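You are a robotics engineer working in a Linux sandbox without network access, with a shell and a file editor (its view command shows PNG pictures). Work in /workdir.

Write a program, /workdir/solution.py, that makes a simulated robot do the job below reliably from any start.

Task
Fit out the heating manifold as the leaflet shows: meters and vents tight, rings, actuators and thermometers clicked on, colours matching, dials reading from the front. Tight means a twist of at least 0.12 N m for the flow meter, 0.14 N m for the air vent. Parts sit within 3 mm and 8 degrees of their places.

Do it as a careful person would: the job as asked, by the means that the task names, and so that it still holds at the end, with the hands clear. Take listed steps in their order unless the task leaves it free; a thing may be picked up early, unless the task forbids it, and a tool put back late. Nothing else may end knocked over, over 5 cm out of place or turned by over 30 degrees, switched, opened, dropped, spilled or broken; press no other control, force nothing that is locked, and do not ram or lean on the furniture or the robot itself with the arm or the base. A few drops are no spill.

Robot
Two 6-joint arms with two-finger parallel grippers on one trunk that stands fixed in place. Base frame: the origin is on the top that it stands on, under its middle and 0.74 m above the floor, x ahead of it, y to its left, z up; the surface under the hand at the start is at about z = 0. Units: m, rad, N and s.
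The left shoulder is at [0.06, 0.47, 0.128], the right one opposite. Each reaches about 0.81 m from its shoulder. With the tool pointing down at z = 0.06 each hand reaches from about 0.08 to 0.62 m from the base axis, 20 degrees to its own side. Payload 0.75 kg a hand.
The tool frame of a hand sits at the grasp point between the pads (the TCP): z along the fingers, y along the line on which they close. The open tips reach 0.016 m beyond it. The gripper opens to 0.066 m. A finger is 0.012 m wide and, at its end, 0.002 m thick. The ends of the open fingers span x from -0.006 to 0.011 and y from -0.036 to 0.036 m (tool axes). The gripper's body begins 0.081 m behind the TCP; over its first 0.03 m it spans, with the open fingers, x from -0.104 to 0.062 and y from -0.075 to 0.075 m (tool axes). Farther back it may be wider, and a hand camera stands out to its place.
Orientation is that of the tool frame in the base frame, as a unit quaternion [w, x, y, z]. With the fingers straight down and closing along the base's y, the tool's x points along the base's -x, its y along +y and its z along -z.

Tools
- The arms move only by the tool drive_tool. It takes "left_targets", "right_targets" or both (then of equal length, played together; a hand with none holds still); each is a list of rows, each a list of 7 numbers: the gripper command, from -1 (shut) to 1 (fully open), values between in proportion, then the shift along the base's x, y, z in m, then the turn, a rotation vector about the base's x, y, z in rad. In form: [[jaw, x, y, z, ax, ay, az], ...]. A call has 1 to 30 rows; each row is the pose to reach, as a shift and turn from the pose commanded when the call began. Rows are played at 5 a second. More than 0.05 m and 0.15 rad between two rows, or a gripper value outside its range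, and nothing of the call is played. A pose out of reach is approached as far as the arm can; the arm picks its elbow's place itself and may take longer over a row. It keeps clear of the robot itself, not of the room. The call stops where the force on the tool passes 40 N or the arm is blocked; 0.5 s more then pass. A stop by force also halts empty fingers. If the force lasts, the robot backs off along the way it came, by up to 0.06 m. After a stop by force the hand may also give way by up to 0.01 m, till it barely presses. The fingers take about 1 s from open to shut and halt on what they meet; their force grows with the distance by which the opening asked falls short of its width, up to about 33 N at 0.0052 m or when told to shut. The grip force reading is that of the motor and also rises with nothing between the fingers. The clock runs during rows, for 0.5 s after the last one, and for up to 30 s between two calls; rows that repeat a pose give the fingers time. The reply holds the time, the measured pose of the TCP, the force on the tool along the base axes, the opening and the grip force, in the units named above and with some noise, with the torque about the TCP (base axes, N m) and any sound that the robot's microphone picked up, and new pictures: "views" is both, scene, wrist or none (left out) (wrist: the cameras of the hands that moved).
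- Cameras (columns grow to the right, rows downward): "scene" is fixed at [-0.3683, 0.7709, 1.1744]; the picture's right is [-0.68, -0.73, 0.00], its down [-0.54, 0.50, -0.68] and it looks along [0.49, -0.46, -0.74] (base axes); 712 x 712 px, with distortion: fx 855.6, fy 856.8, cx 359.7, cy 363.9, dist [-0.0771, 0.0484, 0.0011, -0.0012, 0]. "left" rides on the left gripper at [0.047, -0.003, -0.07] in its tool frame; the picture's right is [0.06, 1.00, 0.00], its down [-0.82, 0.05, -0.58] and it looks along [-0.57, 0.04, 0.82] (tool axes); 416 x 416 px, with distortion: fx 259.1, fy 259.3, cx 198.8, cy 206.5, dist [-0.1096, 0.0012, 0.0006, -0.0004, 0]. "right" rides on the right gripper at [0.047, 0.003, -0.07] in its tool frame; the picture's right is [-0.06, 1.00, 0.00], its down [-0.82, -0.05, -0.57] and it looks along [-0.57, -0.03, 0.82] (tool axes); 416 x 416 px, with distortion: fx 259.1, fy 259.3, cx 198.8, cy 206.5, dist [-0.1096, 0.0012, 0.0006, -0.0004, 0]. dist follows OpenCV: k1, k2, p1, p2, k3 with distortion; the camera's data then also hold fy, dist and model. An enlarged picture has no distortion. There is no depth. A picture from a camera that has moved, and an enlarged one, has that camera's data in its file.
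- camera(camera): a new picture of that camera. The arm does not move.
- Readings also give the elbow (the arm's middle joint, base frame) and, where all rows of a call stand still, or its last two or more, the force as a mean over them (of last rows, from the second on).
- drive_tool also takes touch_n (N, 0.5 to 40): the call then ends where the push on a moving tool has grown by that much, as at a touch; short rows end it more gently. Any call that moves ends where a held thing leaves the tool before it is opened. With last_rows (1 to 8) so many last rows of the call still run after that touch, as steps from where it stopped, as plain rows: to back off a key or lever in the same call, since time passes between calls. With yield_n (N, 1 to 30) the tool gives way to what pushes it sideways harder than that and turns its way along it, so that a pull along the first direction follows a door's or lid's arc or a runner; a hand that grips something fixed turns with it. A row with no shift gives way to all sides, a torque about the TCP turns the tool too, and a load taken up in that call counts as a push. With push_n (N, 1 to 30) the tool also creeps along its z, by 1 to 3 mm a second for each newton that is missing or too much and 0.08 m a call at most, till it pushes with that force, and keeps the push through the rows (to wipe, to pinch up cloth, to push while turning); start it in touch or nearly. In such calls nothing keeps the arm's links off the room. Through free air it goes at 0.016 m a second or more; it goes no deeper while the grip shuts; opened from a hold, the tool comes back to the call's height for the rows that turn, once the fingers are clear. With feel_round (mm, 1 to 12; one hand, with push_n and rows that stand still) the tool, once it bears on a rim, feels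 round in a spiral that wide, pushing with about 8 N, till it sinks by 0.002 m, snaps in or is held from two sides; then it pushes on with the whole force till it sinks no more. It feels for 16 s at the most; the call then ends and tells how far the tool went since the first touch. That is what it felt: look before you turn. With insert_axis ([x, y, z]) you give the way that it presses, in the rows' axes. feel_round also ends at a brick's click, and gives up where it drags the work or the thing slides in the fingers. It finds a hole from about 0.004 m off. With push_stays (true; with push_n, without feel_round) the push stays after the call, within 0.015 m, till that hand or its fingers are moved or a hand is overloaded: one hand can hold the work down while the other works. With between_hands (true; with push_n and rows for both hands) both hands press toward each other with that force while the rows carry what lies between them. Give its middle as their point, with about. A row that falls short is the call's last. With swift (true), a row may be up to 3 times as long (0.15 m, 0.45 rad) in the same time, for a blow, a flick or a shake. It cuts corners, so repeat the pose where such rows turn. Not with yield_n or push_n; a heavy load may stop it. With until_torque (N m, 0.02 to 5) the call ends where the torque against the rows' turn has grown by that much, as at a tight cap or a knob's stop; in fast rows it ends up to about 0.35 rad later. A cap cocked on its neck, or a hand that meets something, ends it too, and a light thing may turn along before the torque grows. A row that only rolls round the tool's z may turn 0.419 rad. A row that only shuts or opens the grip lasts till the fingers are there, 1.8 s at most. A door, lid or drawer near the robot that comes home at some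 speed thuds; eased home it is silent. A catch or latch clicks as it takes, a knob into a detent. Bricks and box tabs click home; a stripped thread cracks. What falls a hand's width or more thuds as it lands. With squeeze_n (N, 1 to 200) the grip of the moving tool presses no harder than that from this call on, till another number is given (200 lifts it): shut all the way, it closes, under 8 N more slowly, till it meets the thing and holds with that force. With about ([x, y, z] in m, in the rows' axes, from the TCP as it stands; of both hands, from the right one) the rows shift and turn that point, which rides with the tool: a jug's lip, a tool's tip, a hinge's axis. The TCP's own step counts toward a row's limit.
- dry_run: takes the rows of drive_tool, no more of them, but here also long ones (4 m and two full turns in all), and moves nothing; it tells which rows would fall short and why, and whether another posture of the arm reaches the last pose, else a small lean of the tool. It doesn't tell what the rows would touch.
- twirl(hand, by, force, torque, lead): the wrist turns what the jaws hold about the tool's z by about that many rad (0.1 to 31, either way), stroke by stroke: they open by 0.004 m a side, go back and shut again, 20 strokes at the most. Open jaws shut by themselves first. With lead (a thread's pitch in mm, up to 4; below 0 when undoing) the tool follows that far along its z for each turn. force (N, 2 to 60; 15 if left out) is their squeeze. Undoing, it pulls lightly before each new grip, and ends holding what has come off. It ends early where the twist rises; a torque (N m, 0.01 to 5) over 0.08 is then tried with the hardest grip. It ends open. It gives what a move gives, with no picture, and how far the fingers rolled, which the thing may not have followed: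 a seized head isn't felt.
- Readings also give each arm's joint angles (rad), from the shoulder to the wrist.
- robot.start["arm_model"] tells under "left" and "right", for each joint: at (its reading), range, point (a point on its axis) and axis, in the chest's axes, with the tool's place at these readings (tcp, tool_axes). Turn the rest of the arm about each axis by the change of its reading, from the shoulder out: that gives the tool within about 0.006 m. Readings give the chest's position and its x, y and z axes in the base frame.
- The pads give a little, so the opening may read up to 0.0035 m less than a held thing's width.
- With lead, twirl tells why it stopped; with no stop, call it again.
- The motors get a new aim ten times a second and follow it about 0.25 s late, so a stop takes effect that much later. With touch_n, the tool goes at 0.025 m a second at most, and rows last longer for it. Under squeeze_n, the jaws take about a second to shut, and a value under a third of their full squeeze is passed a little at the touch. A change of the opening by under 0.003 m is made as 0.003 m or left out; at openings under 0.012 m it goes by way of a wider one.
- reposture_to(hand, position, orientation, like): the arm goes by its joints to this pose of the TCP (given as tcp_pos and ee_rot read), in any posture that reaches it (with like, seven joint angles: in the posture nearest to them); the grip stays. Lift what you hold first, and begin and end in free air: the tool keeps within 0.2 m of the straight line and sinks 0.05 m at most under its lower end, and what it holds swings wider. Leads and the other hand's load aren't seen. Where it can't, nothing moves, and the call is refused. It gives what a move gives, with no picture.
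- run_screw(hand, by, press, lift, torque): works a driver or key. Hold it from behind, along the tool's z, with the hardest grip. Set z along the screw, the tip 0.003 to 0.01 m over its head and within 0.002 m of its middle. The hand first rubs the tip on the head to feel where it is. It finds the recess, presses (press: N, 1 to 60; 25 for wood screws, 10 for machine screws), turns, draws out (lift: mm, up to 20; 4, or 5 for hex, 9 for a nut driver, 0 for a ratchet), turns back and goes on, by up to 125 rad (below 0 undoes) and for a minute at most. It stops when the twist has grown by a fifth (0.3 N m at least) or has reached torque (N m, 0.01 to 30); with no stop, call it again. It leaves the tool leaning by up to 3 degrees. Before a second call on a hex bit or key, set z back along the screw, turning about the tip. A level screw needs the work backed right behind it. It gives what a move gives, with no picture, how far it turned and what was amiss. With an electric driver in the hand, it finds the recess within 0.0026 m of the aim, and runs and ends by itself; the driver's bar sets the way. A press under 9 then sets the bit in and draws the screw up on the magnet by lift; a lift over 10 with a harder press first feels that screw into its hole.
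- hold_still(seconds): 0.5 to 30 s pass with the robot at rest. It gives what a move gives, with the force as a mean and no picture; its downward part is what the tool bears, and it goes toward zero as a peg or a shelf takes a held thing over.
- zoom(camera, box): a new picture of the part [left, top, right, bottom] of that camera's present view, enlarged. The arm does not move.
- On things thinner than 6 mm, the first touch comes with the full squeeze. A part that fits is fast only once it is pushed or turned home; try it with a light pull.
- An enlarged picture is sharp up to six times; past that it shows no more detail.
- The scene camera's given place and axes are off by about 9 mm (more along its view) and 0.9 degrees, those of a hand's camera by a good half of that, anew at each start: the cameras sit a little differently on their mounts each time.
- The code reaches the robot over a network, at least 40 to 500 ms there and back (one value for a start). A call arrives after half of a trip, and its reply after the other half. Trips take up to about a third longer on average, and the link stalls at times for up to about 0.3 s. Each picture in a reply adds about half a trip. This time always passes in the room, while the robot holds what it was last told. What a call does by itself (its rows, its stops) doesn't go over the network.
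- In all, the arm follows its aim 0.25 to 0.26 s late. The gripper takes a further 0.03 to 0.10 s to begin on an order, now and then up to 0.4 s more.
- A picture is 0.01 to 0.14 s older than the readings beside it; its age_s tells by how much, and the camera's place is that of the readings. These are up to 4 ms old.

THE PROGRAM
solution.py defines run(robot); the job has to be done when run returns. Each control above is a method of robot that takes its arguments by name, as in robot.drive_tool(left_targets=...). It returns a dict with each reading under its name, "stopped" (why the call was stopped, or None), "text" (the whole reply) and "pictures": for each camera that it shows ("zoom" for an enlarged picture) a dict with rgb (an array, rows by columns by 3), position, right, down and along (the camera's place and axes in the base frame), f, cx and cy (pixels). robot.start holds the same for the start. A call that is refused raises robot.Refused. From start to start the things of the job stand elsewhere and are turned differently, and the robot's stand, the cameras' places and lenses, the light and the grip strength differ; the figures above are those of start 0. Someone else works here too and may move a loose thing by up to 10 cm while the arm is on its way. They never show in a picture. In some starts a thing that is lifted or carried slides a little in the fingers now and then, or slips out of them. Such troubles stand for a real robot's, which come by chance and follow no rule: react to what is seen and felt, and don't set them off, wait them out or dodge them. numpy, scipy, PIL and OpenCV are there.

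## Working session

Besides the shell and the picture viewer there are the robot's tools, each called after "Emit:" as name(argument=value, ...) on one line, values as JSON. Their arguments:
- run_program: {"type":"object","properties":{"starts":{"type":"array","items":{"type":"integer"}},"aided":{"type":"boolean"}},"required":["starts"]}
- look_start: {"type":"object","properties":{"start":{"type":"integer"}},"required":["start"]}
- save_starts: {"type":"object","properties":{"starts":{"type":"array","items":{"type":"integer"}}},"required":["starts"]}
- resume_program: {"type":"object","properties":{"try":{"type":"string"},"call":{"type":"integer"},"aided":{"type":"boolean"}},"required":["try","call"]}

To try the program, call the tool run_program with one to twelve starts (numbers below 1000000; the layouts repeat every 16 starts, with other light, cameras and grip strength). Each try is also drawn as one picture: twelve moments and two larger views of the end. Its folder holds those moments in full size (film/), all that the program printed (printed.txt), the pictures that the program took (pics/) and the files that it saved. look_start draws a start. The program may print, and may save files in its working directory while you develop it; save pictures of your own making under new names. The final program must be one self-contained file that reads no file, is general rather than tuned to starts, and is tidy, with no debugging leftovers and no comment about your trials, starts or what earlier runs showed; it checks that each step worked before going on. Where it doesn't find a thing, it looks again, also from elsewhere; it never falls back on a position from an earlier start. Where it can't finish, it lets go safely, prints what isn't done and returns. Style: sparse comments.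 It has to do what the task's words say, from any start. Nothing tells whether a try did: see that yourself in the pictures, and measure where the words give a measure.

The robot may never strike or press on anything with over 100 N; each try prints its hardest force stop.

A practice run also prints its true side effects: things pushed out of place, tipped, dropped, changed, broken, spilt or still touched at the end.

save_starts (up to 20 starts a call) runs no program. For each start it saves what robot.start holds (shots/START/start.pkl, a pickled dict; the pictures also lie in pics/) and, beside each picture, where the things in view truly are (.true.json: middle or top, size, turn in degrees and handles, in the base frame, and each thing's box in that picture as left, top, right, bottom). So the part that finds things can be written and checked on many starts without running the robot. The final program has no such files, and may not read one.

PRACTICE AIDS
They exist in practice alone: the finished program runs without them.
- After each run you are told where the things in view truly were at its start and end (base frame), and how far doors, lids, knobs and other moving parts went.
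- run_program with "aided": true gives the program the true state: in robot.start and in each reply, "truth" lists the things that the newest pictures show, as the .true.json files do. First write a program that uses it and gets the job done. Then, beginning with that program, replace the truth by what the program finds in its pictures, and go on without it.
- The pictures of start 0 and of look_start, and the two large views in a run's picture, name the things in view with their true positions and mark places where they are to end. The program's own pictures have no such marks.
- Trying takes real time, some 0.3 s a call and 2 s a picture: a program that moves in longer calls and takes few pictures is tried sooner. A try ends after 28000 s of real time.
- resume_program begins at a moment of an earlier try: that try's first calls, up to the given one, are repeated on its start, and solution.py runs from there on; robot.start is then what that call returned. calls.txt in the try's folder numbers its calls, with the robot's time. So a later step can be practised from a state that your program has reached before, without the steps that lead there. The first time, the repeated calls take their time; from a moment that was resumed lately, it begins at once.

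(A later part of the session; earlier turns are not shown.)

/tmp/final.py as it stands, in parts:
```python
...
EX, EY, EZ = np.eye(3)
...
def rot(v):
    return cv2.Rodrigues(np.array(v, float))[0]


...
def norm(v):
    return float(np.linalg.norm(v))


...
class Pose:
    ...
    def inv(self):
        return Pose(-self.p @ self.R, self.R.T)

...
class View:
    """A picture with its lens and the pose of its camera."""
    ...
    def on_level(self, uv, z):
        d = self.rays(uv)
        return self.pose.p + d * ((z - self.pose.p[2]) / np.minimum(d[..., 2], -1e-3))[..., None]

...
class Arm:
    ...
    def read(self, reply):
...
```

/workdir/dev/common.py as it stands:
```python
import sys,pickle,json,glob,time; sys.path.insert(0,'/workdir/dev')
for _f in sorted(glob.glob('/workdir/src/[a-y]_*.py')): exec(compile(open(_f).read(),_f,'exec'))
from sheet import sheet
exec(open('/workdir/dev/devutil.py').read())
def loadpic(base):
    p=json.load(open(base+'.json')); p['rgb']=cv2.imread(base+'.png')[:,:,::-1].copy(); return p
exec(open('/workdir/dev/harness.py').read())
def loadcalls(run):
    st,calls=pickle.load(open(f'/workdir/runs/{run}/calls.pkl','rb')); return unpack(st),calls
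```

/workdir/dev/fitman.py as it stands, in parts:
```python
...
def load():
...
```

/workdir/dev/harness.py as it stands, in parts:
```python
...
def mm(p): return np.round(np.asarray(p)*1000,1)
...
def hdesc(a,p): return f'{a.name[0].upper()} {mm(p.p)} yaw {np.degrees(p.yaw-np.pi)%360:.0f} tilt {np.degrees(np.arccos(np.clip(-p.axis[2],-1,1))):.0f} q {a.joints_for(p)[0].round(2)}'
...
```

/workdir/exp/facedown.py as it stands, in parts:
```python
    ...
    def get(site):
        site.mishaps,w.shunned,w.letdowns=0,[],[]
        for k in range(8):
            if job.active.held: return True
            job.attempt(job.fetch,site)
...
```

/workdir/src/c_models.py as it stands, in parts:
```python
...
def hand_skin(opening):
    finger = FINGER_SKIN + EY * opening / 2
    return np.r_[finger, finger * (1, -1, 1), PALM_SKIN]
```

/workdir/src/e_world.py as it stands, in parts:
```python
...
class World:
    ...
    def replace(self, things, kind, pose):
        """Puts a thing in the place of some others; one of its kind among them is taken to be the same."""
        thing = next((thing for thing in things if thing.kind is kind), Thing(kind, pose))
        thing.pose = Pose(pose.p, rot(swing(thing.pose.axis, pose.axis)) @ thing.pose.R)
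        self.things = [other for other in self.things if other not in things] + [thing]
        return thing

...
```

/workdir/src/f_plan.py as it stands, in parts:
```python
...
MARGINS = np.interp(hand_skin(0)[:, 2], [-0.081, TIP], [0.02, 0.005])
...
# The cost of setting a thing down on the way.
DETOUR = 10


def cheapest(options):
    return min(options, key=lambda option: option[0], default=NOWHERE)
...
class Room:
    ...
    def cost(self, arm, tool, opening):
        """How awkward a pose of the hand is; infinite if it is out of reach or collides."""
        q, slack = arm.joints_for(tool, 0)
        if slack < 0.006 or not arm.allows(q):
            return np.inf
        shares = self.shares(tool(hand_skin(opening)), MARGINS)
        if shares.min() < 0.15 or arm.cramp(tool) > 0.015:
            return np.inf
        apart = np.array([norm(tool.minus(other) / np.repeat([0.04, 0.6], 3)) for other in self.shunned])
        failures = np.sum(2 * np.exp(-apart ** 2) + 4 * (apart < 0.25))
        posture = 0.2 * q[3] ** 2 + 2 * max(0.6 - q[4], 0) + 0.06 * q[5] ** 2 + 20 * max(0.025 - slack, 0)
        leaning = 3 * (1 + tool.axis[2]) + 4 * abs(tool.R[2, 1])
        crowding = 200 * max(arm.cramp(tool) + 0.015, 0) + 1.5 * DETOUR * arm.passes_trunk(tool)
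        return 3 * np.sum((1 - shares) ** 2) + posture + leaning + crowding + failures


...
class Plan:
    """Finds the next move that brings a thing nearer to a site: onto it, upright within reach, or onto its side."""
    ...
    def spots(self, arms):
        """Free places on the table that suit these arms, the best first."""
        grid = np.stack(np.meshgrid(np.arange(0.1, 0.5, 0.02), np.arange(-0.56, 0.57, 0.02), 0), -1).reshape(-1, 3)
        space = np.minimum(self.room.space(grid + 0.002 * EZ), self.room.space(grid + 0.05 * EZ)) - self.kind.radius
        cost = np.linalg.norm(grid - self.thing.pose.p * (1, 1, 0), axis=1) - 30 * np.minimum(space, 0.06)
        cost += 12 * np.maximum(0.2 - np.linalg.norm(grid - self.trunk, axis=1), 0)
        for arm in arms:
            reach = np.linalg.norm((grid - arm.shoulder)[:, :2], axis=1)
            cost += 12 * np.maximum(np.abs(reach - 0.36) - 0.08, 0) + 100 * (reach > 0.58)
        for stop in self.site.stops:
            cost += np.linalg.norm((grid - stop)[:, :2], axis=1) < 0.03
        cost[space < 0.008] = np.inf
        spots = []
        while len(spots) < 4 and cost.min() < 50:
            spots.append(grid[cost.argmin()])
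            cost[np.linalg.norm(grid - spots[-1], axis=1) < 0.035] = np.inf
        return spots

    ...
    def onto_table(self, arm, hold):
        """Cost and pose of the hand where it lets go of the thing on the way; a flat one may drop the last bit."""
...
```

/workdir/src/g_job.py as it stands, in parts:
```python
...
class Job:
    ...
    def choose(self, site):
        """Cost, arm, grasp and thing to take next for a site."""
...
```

Emit:
run_program(starts=[10002,10003])

```text
start 10002: the program ran to its end; ended at 487 s after 248 calls; force stops 0; side effects: none; picture: runs/067_start10002/film.png
truly, at the start (base frame, m): lock collar middle [0.263, 0.373, 0.006], turned 156.0 degrees; lock collar middle [0.259, 0.269, 0.006], turned -166.0 degrees; lock collar middle [0.197, 0.245, 0.006], turned -73.0 degrees; lock collar middle [0.189, 0.533, 0.006], turned 108.0 degrees; flow meter middle [0.414, 0.468, 0.05], turned -91.0 degrees; valve adapter ring middle [0.178, -0.217, 0.006], turned -99.0 degrees; yellow actuator middle [0.13, -0.297, 0.026], turned -125.0 degrees; flow meter middle [0.414, 0.415, 0.05], turned -91.0 degrees; valve adapter ring middle [0.276, -0.345, 0.006], turned -88.0 degrees; green actuator middle [0.376, -0.218, 0.021], turned 11.0 degrees; flow meter middle [0.413, 0.362, 0.05], turned -91.0 degrees; valve adapter ring middle [0.269, -0.21, 0.006], turned -80.0 degrees; orange actuator middle [0.372, -0.404, 0.021], turned 59.0 degrees; flow meter middle [0.412, 0.309, 0.05], turned -91.0 degrees; valve adapter ring middle [0.305, -0.275, 0.006], turned -110.0 degrees; purple actuator middle [0.393, -0.29, 0.026], turned -105.0 degrees
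truly, at the end (base frame, m): lock collar middle [0.263, 0.373, 0.006], turned 156.0 degrees; lock collar middle [0.259, 0.269, 0.006], turned -166.0 degrees; lock collar middle [0.197, 0.245, 0.006], turned -73.0 degrees; lock collar middle [0.189, 0.533, 0.006], turned 108.0 degrees; flow meter middle [0.414, 0.468, 0.05], turned -91.0 degrees; valve adapter ring middle [0.178, -0.217, 0.006], turned -99.0 degrees; yellow actuator middle [0.13, -0.297, 0.026], turned -125.0 degrees; flow meter middle [0.413, 0.415, 0.05], turned -91.0 degrees; valve adapter ring middle [0.276, -0.345, 0.006], turned -88.0 degrees; green actuator middle [0.376, -0.218, 0.021], turned 11.0 degrees; flow meter middle [0.413, 0.362, 0.05], turned -91.0 degrees; valve adapter ring middle [0.269, -0.21, 0.006], turned -80.0 degrees; orange actuator middle [0.372, -0.404, 0.021], turned 59.0 degrees; flow meter middle [0.412, 0.309, 0.05], turned -91.0 degrees; valve adapter ring middle [0.305, -0.275, 0.006], turned -110.0 degrees; purple actuator middle [0.393, -0.29, 0.026], turned -105.0 degrees
calls 248 pics 88 sim 486s real 384s cpu 88s mishaps 0 ok ok

start 10003: the program ran to its end; ended at 419 s after 219 calls; force stops 0; side effects: wr odd enamel mug was pushed out of place; picture: runs/067_start10003/film.png
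truly, at the start (base frame, m): lock collar middle [0.449, 0.44, 0.006], turned 16.0 degrees; lock collar middle [0.188, 0.312, 0.006], turned -124.0 degrees; lock collar middle [0.364, 0.141, 0.006], turned 166.0 degrees; lock collar middle [0.23, 0.525, 0.006], turned 46.0 degrees; flow meter middle [0.335, 0.449, 0.05], turned -85.0 degrees; valve adapter ring middle [0.082, -0.102, 0.006], turned -140.0 degrees; yellow actuator middle [0.076, -0.321, 0.026], turned -108.0 degrees; flow meter middle [0.34, 0.396, 0.05], turned -85.0 degrees; valve adapter ring middle [0.188, -0.259, 0.006], turned -106.0 degrees; green actuator middle [0.353, -0.227, 0.026], turned -126.0 degrees; flow meter middle [0.345, 0.344, 0.05], turned -85.0 degrees; valve adapter ring middle [0.229, -0.202, 0.006], turned -97.0 degrees; orange actuator middle [0.177, -0.36, 0.026], turned -96.0 degrees; flow meter middle [0.35, 0.291, 0.05], turned -85.0 degrees; valve adapter ring middle [0.155, -0.19, 0.006], turned -119.0 degrees; purple actuator middle [0.372, -0.301, 0.026], turned -75.0 degrees
truly, at the end (base frame, m): lock collar middle [0.449, 0.44, 0.006], turned 16.0 degrees; lock collar middle [0.188, 0.312, 0.006], turned -124.0 degrees; lock collar middle [0.364, 0.141, 0.006], turned 166.0 degrees; lock collar middle [0.23, 0.525, 0.006], turned 46.0 degrees; flow meter middle [0.335, 0.449, 0.05], turned -85.0 degrees; valve adapter ring middle [0.082, -0.102, 0.006], turned -140.0 degrees; yellow actuator middle [0.076, -0.321, 0.026], turned -108.0 degrees; flow meter middle [0.34, 0.396, 0.05], turned -85.0 degrees; green actuator middle [0.353, -0.227, 0.026], turned -126.0 degrees; flow meter middle [0.345, 0.344, 0.05], turned -85.0 degrees; orange actuator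 middle [0.177, -0.36, 0.026], turned -96.0 degrees; flow meter middle [0.35, 0.291, 0.05], turned -85.0 degrees; valve adapter ring middle [0.155, -0.19, 0.006], turned -119.0 degrees; purple actuator middle [0.372, -0.301, 0.026], turned -75.0 degrees; air vent middle [0.276, 0.444, 0.047], turned -85.0 degrees; red thermometer middle [0.305, 0.155, 0.078], turned -90.0 degrees
calls 219 pics 81 sim 418s real 346s cpu 81s mishaps 0 ok ok
```

View /workdir/runs/067_start10003/film.png

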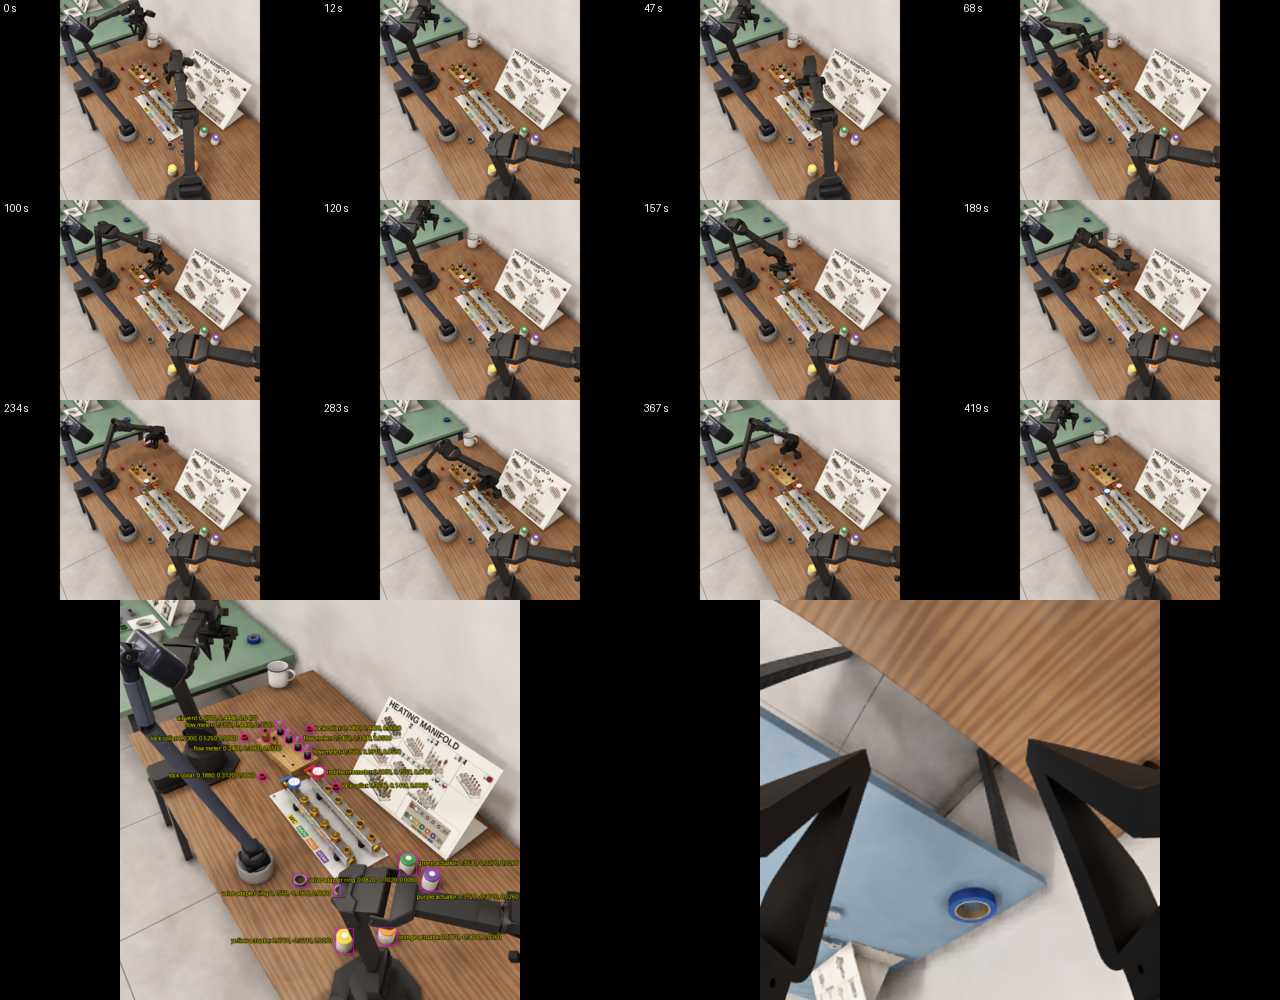

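```bash
cd /workdir && cp old/final_065.py solution.py; cat runs/067_start10003/log.txt | cut -c1-190 | grep -v "sight\|settle\|found\|permits" | head -120; grep -n "DROP\|LIES\|done\|DONE" runs/067_start10002/log.txt
```

```text
[5 12s] furniture 95 [(array([277.5,  19. ]), -0.01), (array([460.6, -56.3]), 0.09), (array([332.5, 370.5]), 0.08)]
[45 78s] search [('flow meter', 2), ('air vent', 2), ('lock collar', 2), ('yellow actuator', 1), ('orange actuator', 1), ('purple actuator', 1)]
[48 91s]    dial 0.0
[48 91s]    dial 1.0
[68 141s] searched, missing []
[68 141s] -- fetch
[68 141s] choose red thermometer@[304.2 342.4   7. ] tilt 0 L [301.9 338.4  47.5] yaw 240 tilt 11 q [ 0.71 -0.09  2.35 -0.27  0.93 -1.25] cost 1.1
[73 153s]    dial -1.0
[73 153s]    dial 0.0
[77 161s]    shut 37.2
[80 168s] DROP 0.91 red thermometer@[479.  299.1   6.7] tilt 52
[82 170s]    lose red thermometer@[478.7 298.9   5.7] tilt 52
[85 171s]    dial -55.0
[85 171s] search []
[85 171s] searched, missing []
[85 171s] LIES red thermometer@[476.9 295.7   2.3] tilt 52
[85 171s] -- fetch
[89 181s]    dial None
[92 187s]    shut 37.2
[95 188s]    dial None
[95 188s]    hold ['157/0.59', '163/0.59'] change [-0.   0.1 -0.6 -0.   0.   0. ] slant -102.0 w 37.2 
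[97 197s] DROP 2.6 red thermometer@[481.6 561.   53.4] tilt 148
[99 199s]    lose red thermometer@[482.3 560.6  53.2] tilt 148
[102 201s] search []
[102 201s] searched, missing []
[102 201s] LIES red thermometer@[501.2 563.9  34.3] tilt 180
[102 201s] ===== red thermometer on the supply bar real 157
[102 201s] -- fetch
[102 201s] choose red thermometer@[501.2 563.9  34.3] tilt 180 L [507.5 557.6  19.8] yaw 135 tilt 50 q [ 0.05  0.86  1.17 -0.57  1.79  2.46] cost 35.0
[108 225s]    shut 37.2
[109 227s] -- deliver
[113 237s]    dial None
[113 237s]    hold ['90/0.42', '89/0.36'] change [-1.5 -0.3  2.5 -0.7 -4.5  0. ] slant 134.7 w 37.2 
[113 237s]    set down [480.  560.   19.4] L [476.8 572.9  31.4] yaw 285 tilt 45 q [ 0.09  0.52  1.72 -0.76  1.32 -0.89]
[116 242s]    bear 2 miss [0.8 0.2 0.8] F [-0.1  0.1  4.6] origin z 20.1
[117 243s]    bear 0 miss [-0.3 -0.1  0.1] F [-0.6 -0.4 -0.9] origin z 20.2
[120 246s] -- fetch
[120 246s] choose red thermometer@[480.8 560.7  19.4] tilt 90 L [470.4 596.8  27.5] yaw 286 tilt 50 q [-0.66  0.56  1.73  0.8   1.35 -2.35] cost 2.5
[126 256s]    shut 37.2
[127 258s] -- deliver
[130 263s]    dial -56.0
[130 263s]    hold ['334/0.87', '332/0.86'] change [  0.    0.   -0.7 -36.   -0.1  42.9] slant 40.1 w 37.2 
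[130 263s] -- deliver
[133 268s]    dial 0.0
[133 268s]    hold ['319/0.89', '299/0.83'] change [ 0.  -0.  -0.1 -0.   0.  -0. ] slant 40.1 w 37.2 
[133 268s]    insert [321.7 158.5  61.4] L [323.  151.5  98.1] yaw 280 tilt 40 q [ 1.04  0.67  1.15 -0.27  1.97 -0.38]
[139 276s]    bear 3 miss [-0.2  0.3  1.2] F [-0.8  1.9  5.5] origin z 75.2
[140 278s]    bear 12 miss [ 0.6  0.1 -4.8] F [1.6 0.5 8. ] origin z 68.5
[141 279s]    bear 22 miss [ 0.7  0.4 -4.2] F [ 2.3  2.8 19.9] origin z 62.3
[142 281s] HEARD snap
[142 281s]    bear 30 miss [ 0.5  0.7 -0.6] F [ 6.1 -2.6 35.6] origin z 59.7
[143 283s]    bear 0 miss [-0.2 -0.   0.2] F [-2.9  4.1 -2.6] origin z 59.9
[147 286s]    dial 1.0
[147 286s]    site True 61.0 317/1.00 
[147 286s] -- fasten
[147 286s] done red thermometer on the supply bar
[147 286s] -- fetch
[147 286s] choose blue thermometer@[309.1 288.7   7.4] tilt 0 L [311.3 287.5  47.9] yaw 330 tilt 0 q [ 0.68 -0.    2.22 -0.02  0.91  0.15] cost 0.5
[150 292s]    dial 0.0
[153 298s]    shut 37.2
[156 306s] DROP 0.91 blue thermometer@[458.3 540.2  10.1] tilt 52
[158 308s]    lose blue thermometer@[458.1 541.3   9.4] tilt 52
[161 310s]    dial 35.0
[161 310s] search []
[161 310s] searched, missing []
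[161 310s] LIES blue thermometer@[454.7 537.5   2.5] tilt 52
[161 310s] -- fetch
[163 314s]    dial None
[166 319s]    shut 37.2
[169 321s]    dial None
[169 321s]    hold ['216/0.81', '206/0.77'] change [ 0.8  0.1 -0.8  0.  -0.  -0. ] slant -77.9 w 37.2 
[171 328s] DROP 2.2 blue thermometer@[358.9 561.   37.6] tilt 126
[173 330s]    lose blue thermometer@[358.5 561.2  37. ] tilt 126
[175 332s] search []
[175 332s] searched, missing []
[175 332s] LIES blue thermometer@[394.2 576.3  34.4] tilt 180
[175 332s] ===== blue thermometer on the return bar real 269
[175 332s] -- fetch
[175 332s] choose blue thermometer@[394.2 576.3  34.4] tilt 180 L [400.5 570.   19.9] yaw 135 tilt 50 q [ 0.03  0.55  1.77 -0.56  1.53  2.6 ] cost 34.9
[182 355s]    shut 37.4
[183 357s] -- deliver
[186 367s]    dial None
[186 367s]    hold ['98/0.46', '59/0.33'] change [-0.4 -0.1 -0.1  0.   0.   0. ] slant 130.3 w 37.4 
[186 367s]    set down [460.  560.   19.4] L [456.  575.4  29.7] yaw 285 tilt 40 q [ 0.06  0.43  1.84 -0.73  1.22 -0.89]
[189 371s]    bear 2 miss [-0.3  0.2  1. ] F [-8.2  0.7  6.3] origin z 20.3
[190 372s]    bear 0 miss [0.1 0.  0.1] F [-0.8 -0.3 -1.9] origin z 20.4
[194 375s] -- fetch
[194 375s] choose blue thermometer@[457.4 559.4  19.7] tilt 90 L [447.4 595.7  27.8] yaw 285 tilt 50 q [-0.69  0.51  1.81  0.78  1.35 -2.4 ] cost 2.5
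[200 386s]    shut 37.2
[201 387s] -- deliver
[204 394s]    dial -10.0
[204 394s]    hold ['340/0.88', '291/0.77'] change [ 0.2  0.  -0.4 -6.4  0.   7.7] slant 39.8 w 37.2 
[204 394s] -- deliver
[207 397s]    dial 0.0
[207 397s]    hold ['304/0.82', '273/0.74'] change [ 0.   0.  -0.1 -0.   0.   0. ] slant 39.8 w 37.2 
[207 397s]    insert [236.7 159.5  61.4] L [232.1 153.   97.8] yaw 234 tilt 40 q [ 1.39  0.38  1.66 -0.5   1.62 -0.71]
[210 402s]    bear 3 miss [-0.3  0.8  0.2] F [ 1.4 -2.5  7.9] origin z 74.2
[211 404s]    bear 12 miss [ 0.6  0.3 -5.1] F [ 6.2 -7.4 14.1] origin z 67.0
[212 405s] HEARD snap
[212 405s]    bear 22 miss [ 0.7  0.3 -5. ] F [ 7.5 -8.2 26.7] origin z 60.0
[213 407s]    bear 0 miss [-0.1  0.   0.1] F [ 0.7  0.5 -0.3] origin z 60.0
[217 410s]    dial 2.0
[217 410s]    site True 60.7 323/1.00 
[217 410s] -- fasten
[217 410s] done blue thermometer on the return bar
53:[90 199s] DROP 0.91 red thermometer@[120.3 181.1  10.7] tilt 52
60:[95 203s] LIES red thermometer@[119.6 186.6   2.9] tilt 52
72:[110 227s] DROP 2.2 red thermometer@[ 99.9 219.8  36.2] tilt 126
78:[115 231s] LIES red thermometer@[105.3 182.5  34.4] tilt 180
122:[165 331s] done red thermometer on the supply bar
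131:[175 355s] DROP 0.91 blue thermometer@[122.2 181.3   9.4] tilt 53
138:[180 359s] LIES blue thermometer@[121.9 184.2   2.6] tilt 52
150:[195 382s] DROP 2.2 blue thermometer@[120.4 178.4  37.6] tilt 126
156:[200 386s] LIES blue thermometer@[125.9 142.4  34.4] tilt 180
198:[246 478s] done blue thermometer on the return bar
```

```bash
cd /workdir && ls runs/067_start10003 runs/067_start10003/film | head -60; ls shots | wc -l; ls shots | tr '\n' ' '; grep -rl "odd\|mug" shots/*/pics/*.true.json | head
```

```text
runs/067_start10003:
calls.pkl
calls.txt
ck_102.pkl
ck_109.pkl
ck_120.pkl
ck_127.pkl
ck_130.pkl
ck_147.pkl
ck_161.pkl
ck_175.pkl
ck_183.pkl
ck_194.pkl
ck_201.pkl
ck_204.pkl
ck_217.pkl
ck_68.pkl
ck_85.pkl
film
film.png
log.txt
pics
printed.txt
solution.py
v

runs/067_start10003/film:
00_0s.png
01_12s.png
02_47s.png
03_68s.png
04_100s.png
05_120s.png
06_157s.png
07_189s.png
08_234s.png
09_283s.png
10_367s.png
11_419s.png
97
0 1 10 100 101 102 103 104 105 106 107 108 109 11 110 111 112 113 114 115 116 117 118 119 12 120 121 122 123 124 125 126 127 128 129 13 130 131 132 133 134 135 136 137 138 139 14 140 141 142 143 144 145 146 147 148 149 15 150 151 152 153 154 155 156 157 158 159 160 161 162 163 164 165 166 167 168 169 170 171 172 173 174 175 176 177 178 179 2 2003 3 4 5 6 7 8 9 
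```

```bash
cd /workdir && ls shots/3/pics; cat shots/3/pics/*scene*.true.json | python -c "
import json,sys
d=json.load(sys.stdin); print(type(d), list(d)[:5] if isinstance(d,dict) else len(d))
T=d['things'] if isinstance(d,dict) else d
for t in T: print(t.get('name'),t.get('centre'))"
python - <<'E'
import cv2,numpy as np,glob
ims=[]
for n in range(16):
    im=cv2.imread(glob.glob(f'shots/{n}/pics/*scene.png')[0]); im=cv2.resize(im,(400,400),interpolation=cv2.INTER_AREA); cv2.putText(im,str(n),(5,390),0,0.8,(0,0,255),2); ims.append(im)
cv2.imwrite('v/a.png',np.vstack([np.hstack(ims[i:i+4]) for i in range(0,16,4)]))
E
```

```text
000_left.json
000_left.png
000_left.true.json
000_right.json
000_right.png
000_right.true.json
000_scene.json
000_scene.png
000_scene.true.json
<class 'dict'> ['time_s', 'things']
lock collar [0.449, 0.44, 0.006]
lock collar [0.188, 0.312, 0.006]
lock collar [0.364, 0.141, 0.006]
lock collar [0.23, 0.525, 0.006]
flow meter [0.335, 0.449, 0.05]
valve adapter ring [0.082, -0.102, 0.006]
yellow actuator [0.076, -0.321, 0.026]
flow meter [0.34, 0.396, 0.05]
valve adapter ring [0.188, -0.259, 0.006]
green actuator [0.353, -0.227, 0.026]
flow meter [0.345, 0.344, 0.05]
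valve adapter ring [0.229, -0.202, 0.006]
flow meter [0.35, 0.291, 0.05]
valve adapter ring [0.155, -0.19, 0.006]
purple actuator [0.372, -0.301, 0.026]
air vent [0.276, 0.443, 0.047]
```

View /workdir/v/a.png

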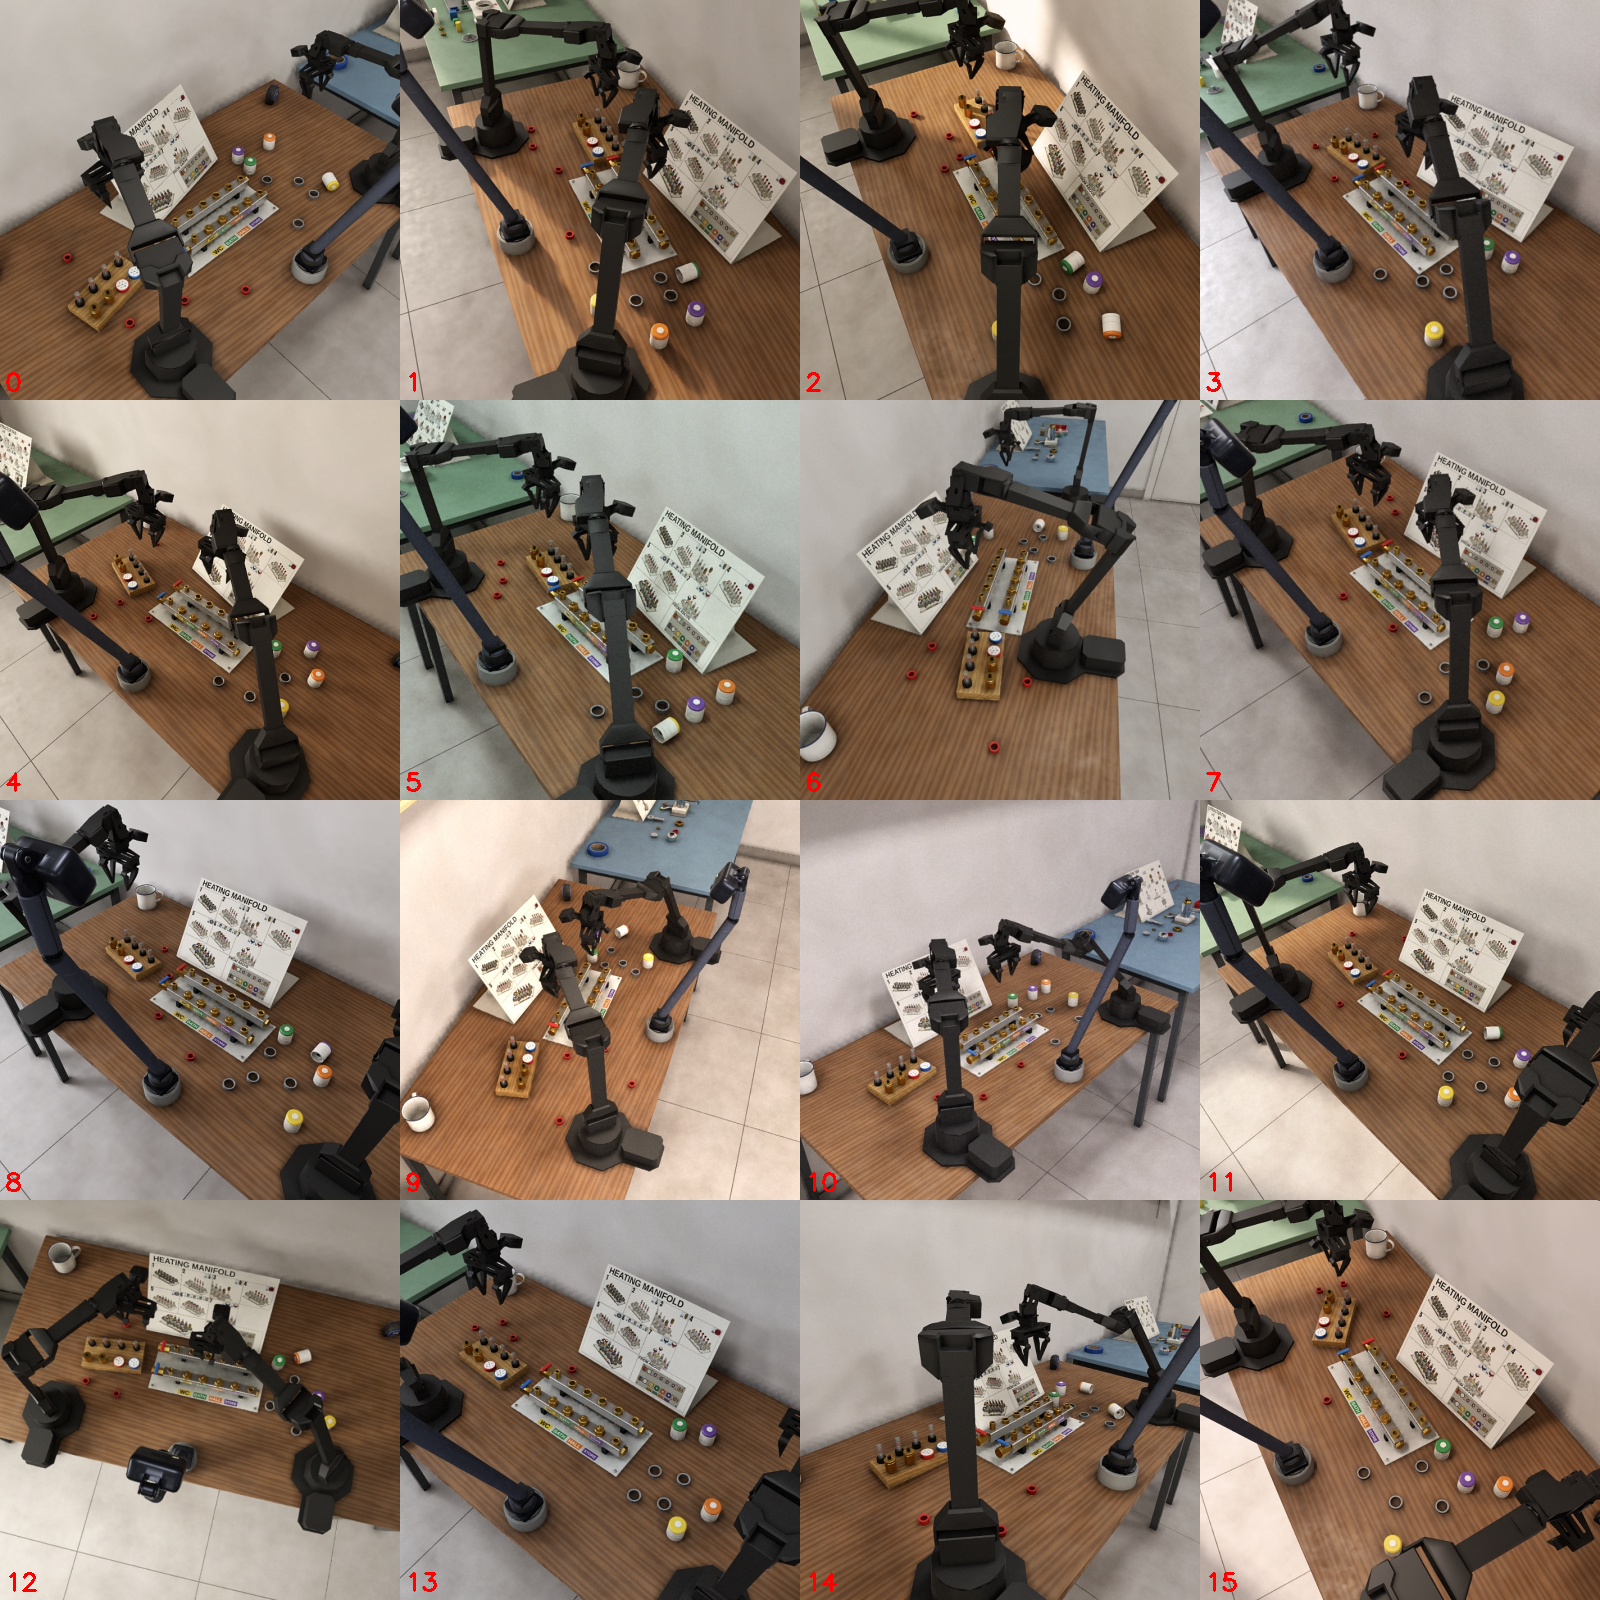

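```bash
cd /workdir && cat > dev/t_mug.py <<'E'
exec(open('/workdir/dev/common.py').read())
man=pickle.load(open('dev/manposes.pkl','rb'))
print(type(man), (list(man.items())[:2] if isinstance(man,dict) else man[:2]))
mug={1:(230,72),2:(206,52),3:(168,95),5:(172,105),6:(14,335),8:(147,95),9:(17,312),10:(2,277),12:(62,56),15:(177,42),13:(112,82),11:(160,103)}
mouse={0:(272,94),9:(166,92),10:(236,157),12:(393,130),14:(254,162),4:(399,260)}
for n in range(16):
    v=View(loadpic(f'shots/{n}/pics/000_scene'))
    T=json.load(open(f'shots/{n}/pics/000_scene.true.json'))['things']
    m=man[n]; M=m if isinstance(m,Pose) else Pose([m[0],m[1],0],rot(EZ*m[2]))
    C=np.array([t['centre'] for t in T]); Cm=M.inv()(C)
    out=f'{n:2d} man {mm(M.p)[:2]} parts(man) x {mm(Cm[:,0].min())}..{mm(Cm[:,0].max())} y {mm(Cm[:,1].min())}..{mm(Cm[:,1].max())}'
    for name,d,z in (('mug',mug,0.04),('mouse',mouse,0.015)):
        if n in d:
            p=v.on_level(np.array(d[n])*1.78,z); out+=f' | {name} base {mm(p)[:2]} man {mm(M.inv()(p))[:2]} nearest part {mm(np.linalg.norm((C-p)[:,:2],axis=1).min())}'
    print(out)
E
python dev/t_mug.py; sed -n 260,330p src/f_plan.py
```

```text
<class 'dict'> [(0, (array([0.328, 0.051, 0.005]), array([[ 1.   ,  0.014, -0.005],
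       [-0.014,  1.   ,  0.011],
       [ 0.005, -0.011,  1.   ]]))), (1, (array([ 0.298, -0.049, -0.004]), array([[ 1.   , -0.004, -0.005],
       [ 0.004,  1.   ,  0.008],
       [ 0.005, -0.008,  1.   ]])))]
    best = 0.1, None
    for height, reach, scatter in itertools.chain(plain, roundabout):
        if best[0] >= (0.4 if scatter else 1):
            break
        first, last = height - scatter * rng.uniform(0, 1.3, 2)
        corners = [raised(start, first), raised(start, height, reach, scatter), raised(goal, height, reach, scatter),
                   raised(goal, last)]
        way = arm.way(corners[1:], arm.joints_for(arm.within_reach(corners[0]))[0], 0.025)
        share = 1.0
        for q in way[np.argsort(-np.abs(np.arange(len(way)) - len(way) / 2))]:
            allowed = arm.allows(q) or not scatter
            share = min(share, room.shares(arm.true_pose(q)(outline), margin).min()) if allowed else 0
            if share <= best[0]:
                break
        if share > best[0]:
            best = share + 0.05, corners + [goal]
    if best[1] is None:
        raise Mishap("no free way")
    return best[1]


def lookout(world, arms, active, points, weights):
    """The arm and pose that show most of the weighted points, and the share of each weight that is left then."""
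    options = []
    for arm, reach, azimuth, turn in itertools.product(arms, (0.2, 0.3, 0.4, 0.5), np.arange(-5, 6) * 0.33,
                                                       (0, 0.9, -0.9, 1.8, -1.8)):
        tool = hand_pose(arm.shoulder * (1, 1, 0) + rot(EZ * azimuth) @ (reach, 0, 0.175), azimuth + turn, -0.2)
        local = (tool * arm.true_mount).inv()(points)
        distance = np.linalg.norm(local, axis=1)
        seen = np.all(np.abs(local[:, :2]) < 0.7 * local[:, 2:], 1) * np.clip((SIGHT - 0.02 - distance) / 0.08, 0, 1)
        effort = 1 + 0.15 * (arm is not active) + 0.3 * norm(tool.p - arm.pose.p) + 0.02 * abs(turn)
        options.append((seen * np.where(local[:, 1] < 0, 1, 0.5) @ weights / effort, effort, arm, tool, seen))
    room, best, tried = Room(world), (0, None, None, None), 0
    for _, effort, arm, tool, seen in sorted(options, key=lambda option: -option[0]):
        if arm.reaches(tool) and room.shares(tool(hand_skin(OPEN)), 0.03).min() > 0.99:
            eye = tool(arm.true_mount.p)
            distance = np.linalg.norm(points - eye, axis=1)
            fingers = [(FINGERS[side], tool * Pose(side * EY * OPEN / 2)) for side in (-1, 1)]
            clear = cast(world.bodies() + world.robot + fingers, eye, (points - eye) / distance[:, None])[0] > distance
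            left = 1 - seen * np.where(clear, 0.93, 0.4)
            best = max(best, (seen * clear @ weights / effort, arm, tool, left), key=lambda option: option[0])
            tried += 1
            if tried == 14:
                break
    return best[1:]Traceback (most recent call last):
  File "/workdir/dev/t_mug.py", line 9, in <module>
    m=man[n]; M=m if isinstance(m,Pose) else Pose([m[0],m[1],0],rot(EZ*m[2]))
                                                                       ~^^^
IndexError: tuple index out of range
```

```bash
cd /workdir && sed -i 's/M=m if isinstance(m,Pose) else .*/M=Pose(m[0]*(1,1,0),rot(EZ*np.arctan2(m[1][1,0],m[1][0,0])))/' dev/t_mug.py && python dev/t_mug.py
```

```text
<class 'dict'> [(0, (array([0.328, 0.051, 0.005]), array([[ 1.   ,  0.014, -0.005],
       [-0.014,  1.   ,  0.011],
       [ 0.005, -0.011,  1.   ]]))), (1, (array([ 0.298, -0.049, -0.004]), array([[ 1.   , -0.004, -0.005],
       [ 0.004,  1.   ,  0.008],
       [ 0.005, -0.008,  1.   ]])))]
 0 man [327.6  50.7] parts(man) x -256.4..172.2 y -374.9..510.4 | mouse base [ 665.2 -592.2] man [ 346.5 -638.1] nearest part 351.0
 1 man [298.1 -49.4] parts(man) x -172.0..106.5 y -377.3..514.8 | mug base [606.5 597.7] man [310.8 645.9] nearest part 289.3
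 2 man [311.4  22. ] parts(man) x -183.3..105.2 y -426.4..511.7 | mug base [642.4 719.6] man [335.1 695.6] nearest part 339.8
 3 man [252.4   9.2] parts(man) x -179.7..200.9 y -328.4..516.0 | mug base [554.2 655. ] man [308.2 642.7] nearest part 239.3
 4 man [299.6 -44.9] parts(man) x -242.6..218.6 y -392.3..509.4 | mouse base [ 598.6 -635.3] man [ 305.8 -587. ] nearest part 295.8
 5 man [315.8 -50.6] parts(man) x -180.5..105.3 y -359.9..510.2 | mug base [672.  646.3] man [352.  699.1] nearest part 387.8
 6 man [245.1 216.2] parts(man) x -151.9..196.6 y -429.4..562.5 | mug base [550.9 858.1] man [303.8 642.8] nearest part 255.0
 7 man [308.8 -17.5] parts(man) x -211.6..251.7 y -436.0..406.0
 8 man [311.1  58.4] parts(man) x -184.6..130.9 y -383.0..489.1 | mug base [635.4 726.4] man [329.7 665.4] nearest part 324.8
 9 man [317.5 -44. ] parts(man) x -290.6..142.4 y -426.0..507.0 | mug base [638.7 599. ] man [321.  643.2] nearest part 286.5 | mouse base [ 659.1 -687.5] man [ 341.8 -643.4] nearest part 396.9
10 man [285.4  37.1] parts(man) x -153.2..161.4 y -438.2..461.8 | mug base [578. 686.] man [293.  648.7] nearest part 246.7 | mouse base [ 592.5 -559.9] man [ 306.7 -597.3] nearest part 234.6
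11 man [320.9  27. ] parts(man) x -185.3..284.7 y -422.8..521.2 | mug base [618.2 670.1] man [300.4 641.6] nearest part 192.9
12 man [314.5  -8.7] parts(man) x -147.5..131.3 y -446.0..509.3 | mug base [633.7 646.1] man [321.5 653.7] nearest part 245.3 | mouse base [ 632.  -612.6] man [ 315.2 -605. ] nearest part 338.6
13 man [310.7  70.5] parts(man) x -133.6..159.8 y -430.3..560.1 | mug base [613.2 674.1] man [305.5 602.1] nearest part 177.5
14 man [297.  -47.3] parts(man) x -202.8..181.8 y -417.3..480.1 | mouse base [ 653.  -733.7] man [ 371.5 -678.2] nearest part 401.3
15 man [315.9  88.3] parts(man) x -191.5..174.0 y -418.2..524.6 | mug base [640.1 767.2] man [328.6 676.8] nearest part 271.3
```

```bash
cd /workdir && python - <<'E'
p='src/f_plan.py'; s=open(p).read()
def rep(a,b):
    global s
    assert s.count(a)==1,a; s=s.replace(a,b)
rep("""DETOUR = 10
""","""DETOUR = 10
# Farther from the trunk than this, things may stand that have no part in the job and are not looked for.
WORK_AREA = 0.7
""")
rep("""        shares = self.shares(tool(hand_skin(opening)), MARGINS)
""","""        points = tool(hand_skin(opening))
        shares = self.shares(points, MARGINS)
""")
rep("""        return 3 * np.sum((1 - shares) ** 2) + posture + leaning + crowding + failures
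""","""        straying = 60 * np.max(np.hypot(*points[points[:, 2] < 0.1, :2].T) - WORK_AREA, initial=0)
        return 3 * np.sum((1 - shares) ** 2) + posture + leaning + crowding + straying + failures
""")
rep("""        cost += 12 * np.maximum(0.2 - np.linalg.norm(grid - self.trunk, axis=1), 0)
""","""        out = np.linalg.norm(grid - self.trunk, axis=1)
        cost += 12 * np.abs(out - np.clip(out, 0.2, WORK_AREA - 0.1))
""")
open(p,'w').write(s)
E
cat > /tmp/t3.py <<'E'
__name__='x'; exec(open('/workdir/dev/t_gap.py').read())
mug=np.array([0.554,0.655])
def clear(a,t):
    P=t(hand_skin(0.05)); P=P[P[:,2]<0.095]; return mm(np.linalg.norm(P[:,:2]-mug,axis=1).min()-0.045)
for n in (102,109,120,175,183,194):
    job=load(f'runs/067_start10003/ck_{n}.pkl'); w=job.world; site=w.sites[-2 if n<147 else -1]; a=job.active
    if a.held:
        c,t=Plan(w,job.arms,a.held,site).onto_table(a,a.hold); print(n,'set',round(c,1),hdesc(a,t),clear(a,t))
    else:
        c=job.choose(site); print(n,'take',round(c[0],1),hdesc(c[1],c[2]),clear(c[1],c[2]))
E
python /tmp/t3.py
```

```text
102 take 39.9 L [498.4 553.3  16.1] yaw 255 tilt 40 q [ 0.12  0.41  1.95 -0.94  0.92 -1.09] 49.0
109 set 32.3 L [ 92.6 212.7  27.5] yaw 300 tilt 40 q [1.37 0.38 1.95 0.18 1.48 0.22] 537.0
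120 take 13.8 L [470.4 596.8  27.5] yaw 286 tilt 50 q [-0.66  0.56  1.73  0.8   1.35 -2.35] -12.9
175 take 39.2 L [383.6 579.1  16.2] yaw 165 tilt 40 q [-0.65  0.03  2.58  1.45  0.53  0.9 ] 109.7
183 set 32.3 L [ 92.3 213.4  29.5] yaw 300 tilt 40 q [1.36 0.37 1.95 0.19 1.49 0.22] 536.4
194 take 13.1 L [447.4 595.7  27.8] yaw 285 tilt 50 q [-0.69  0.51  1.81  0.78  1.35 -2.4 ] 6.7
```

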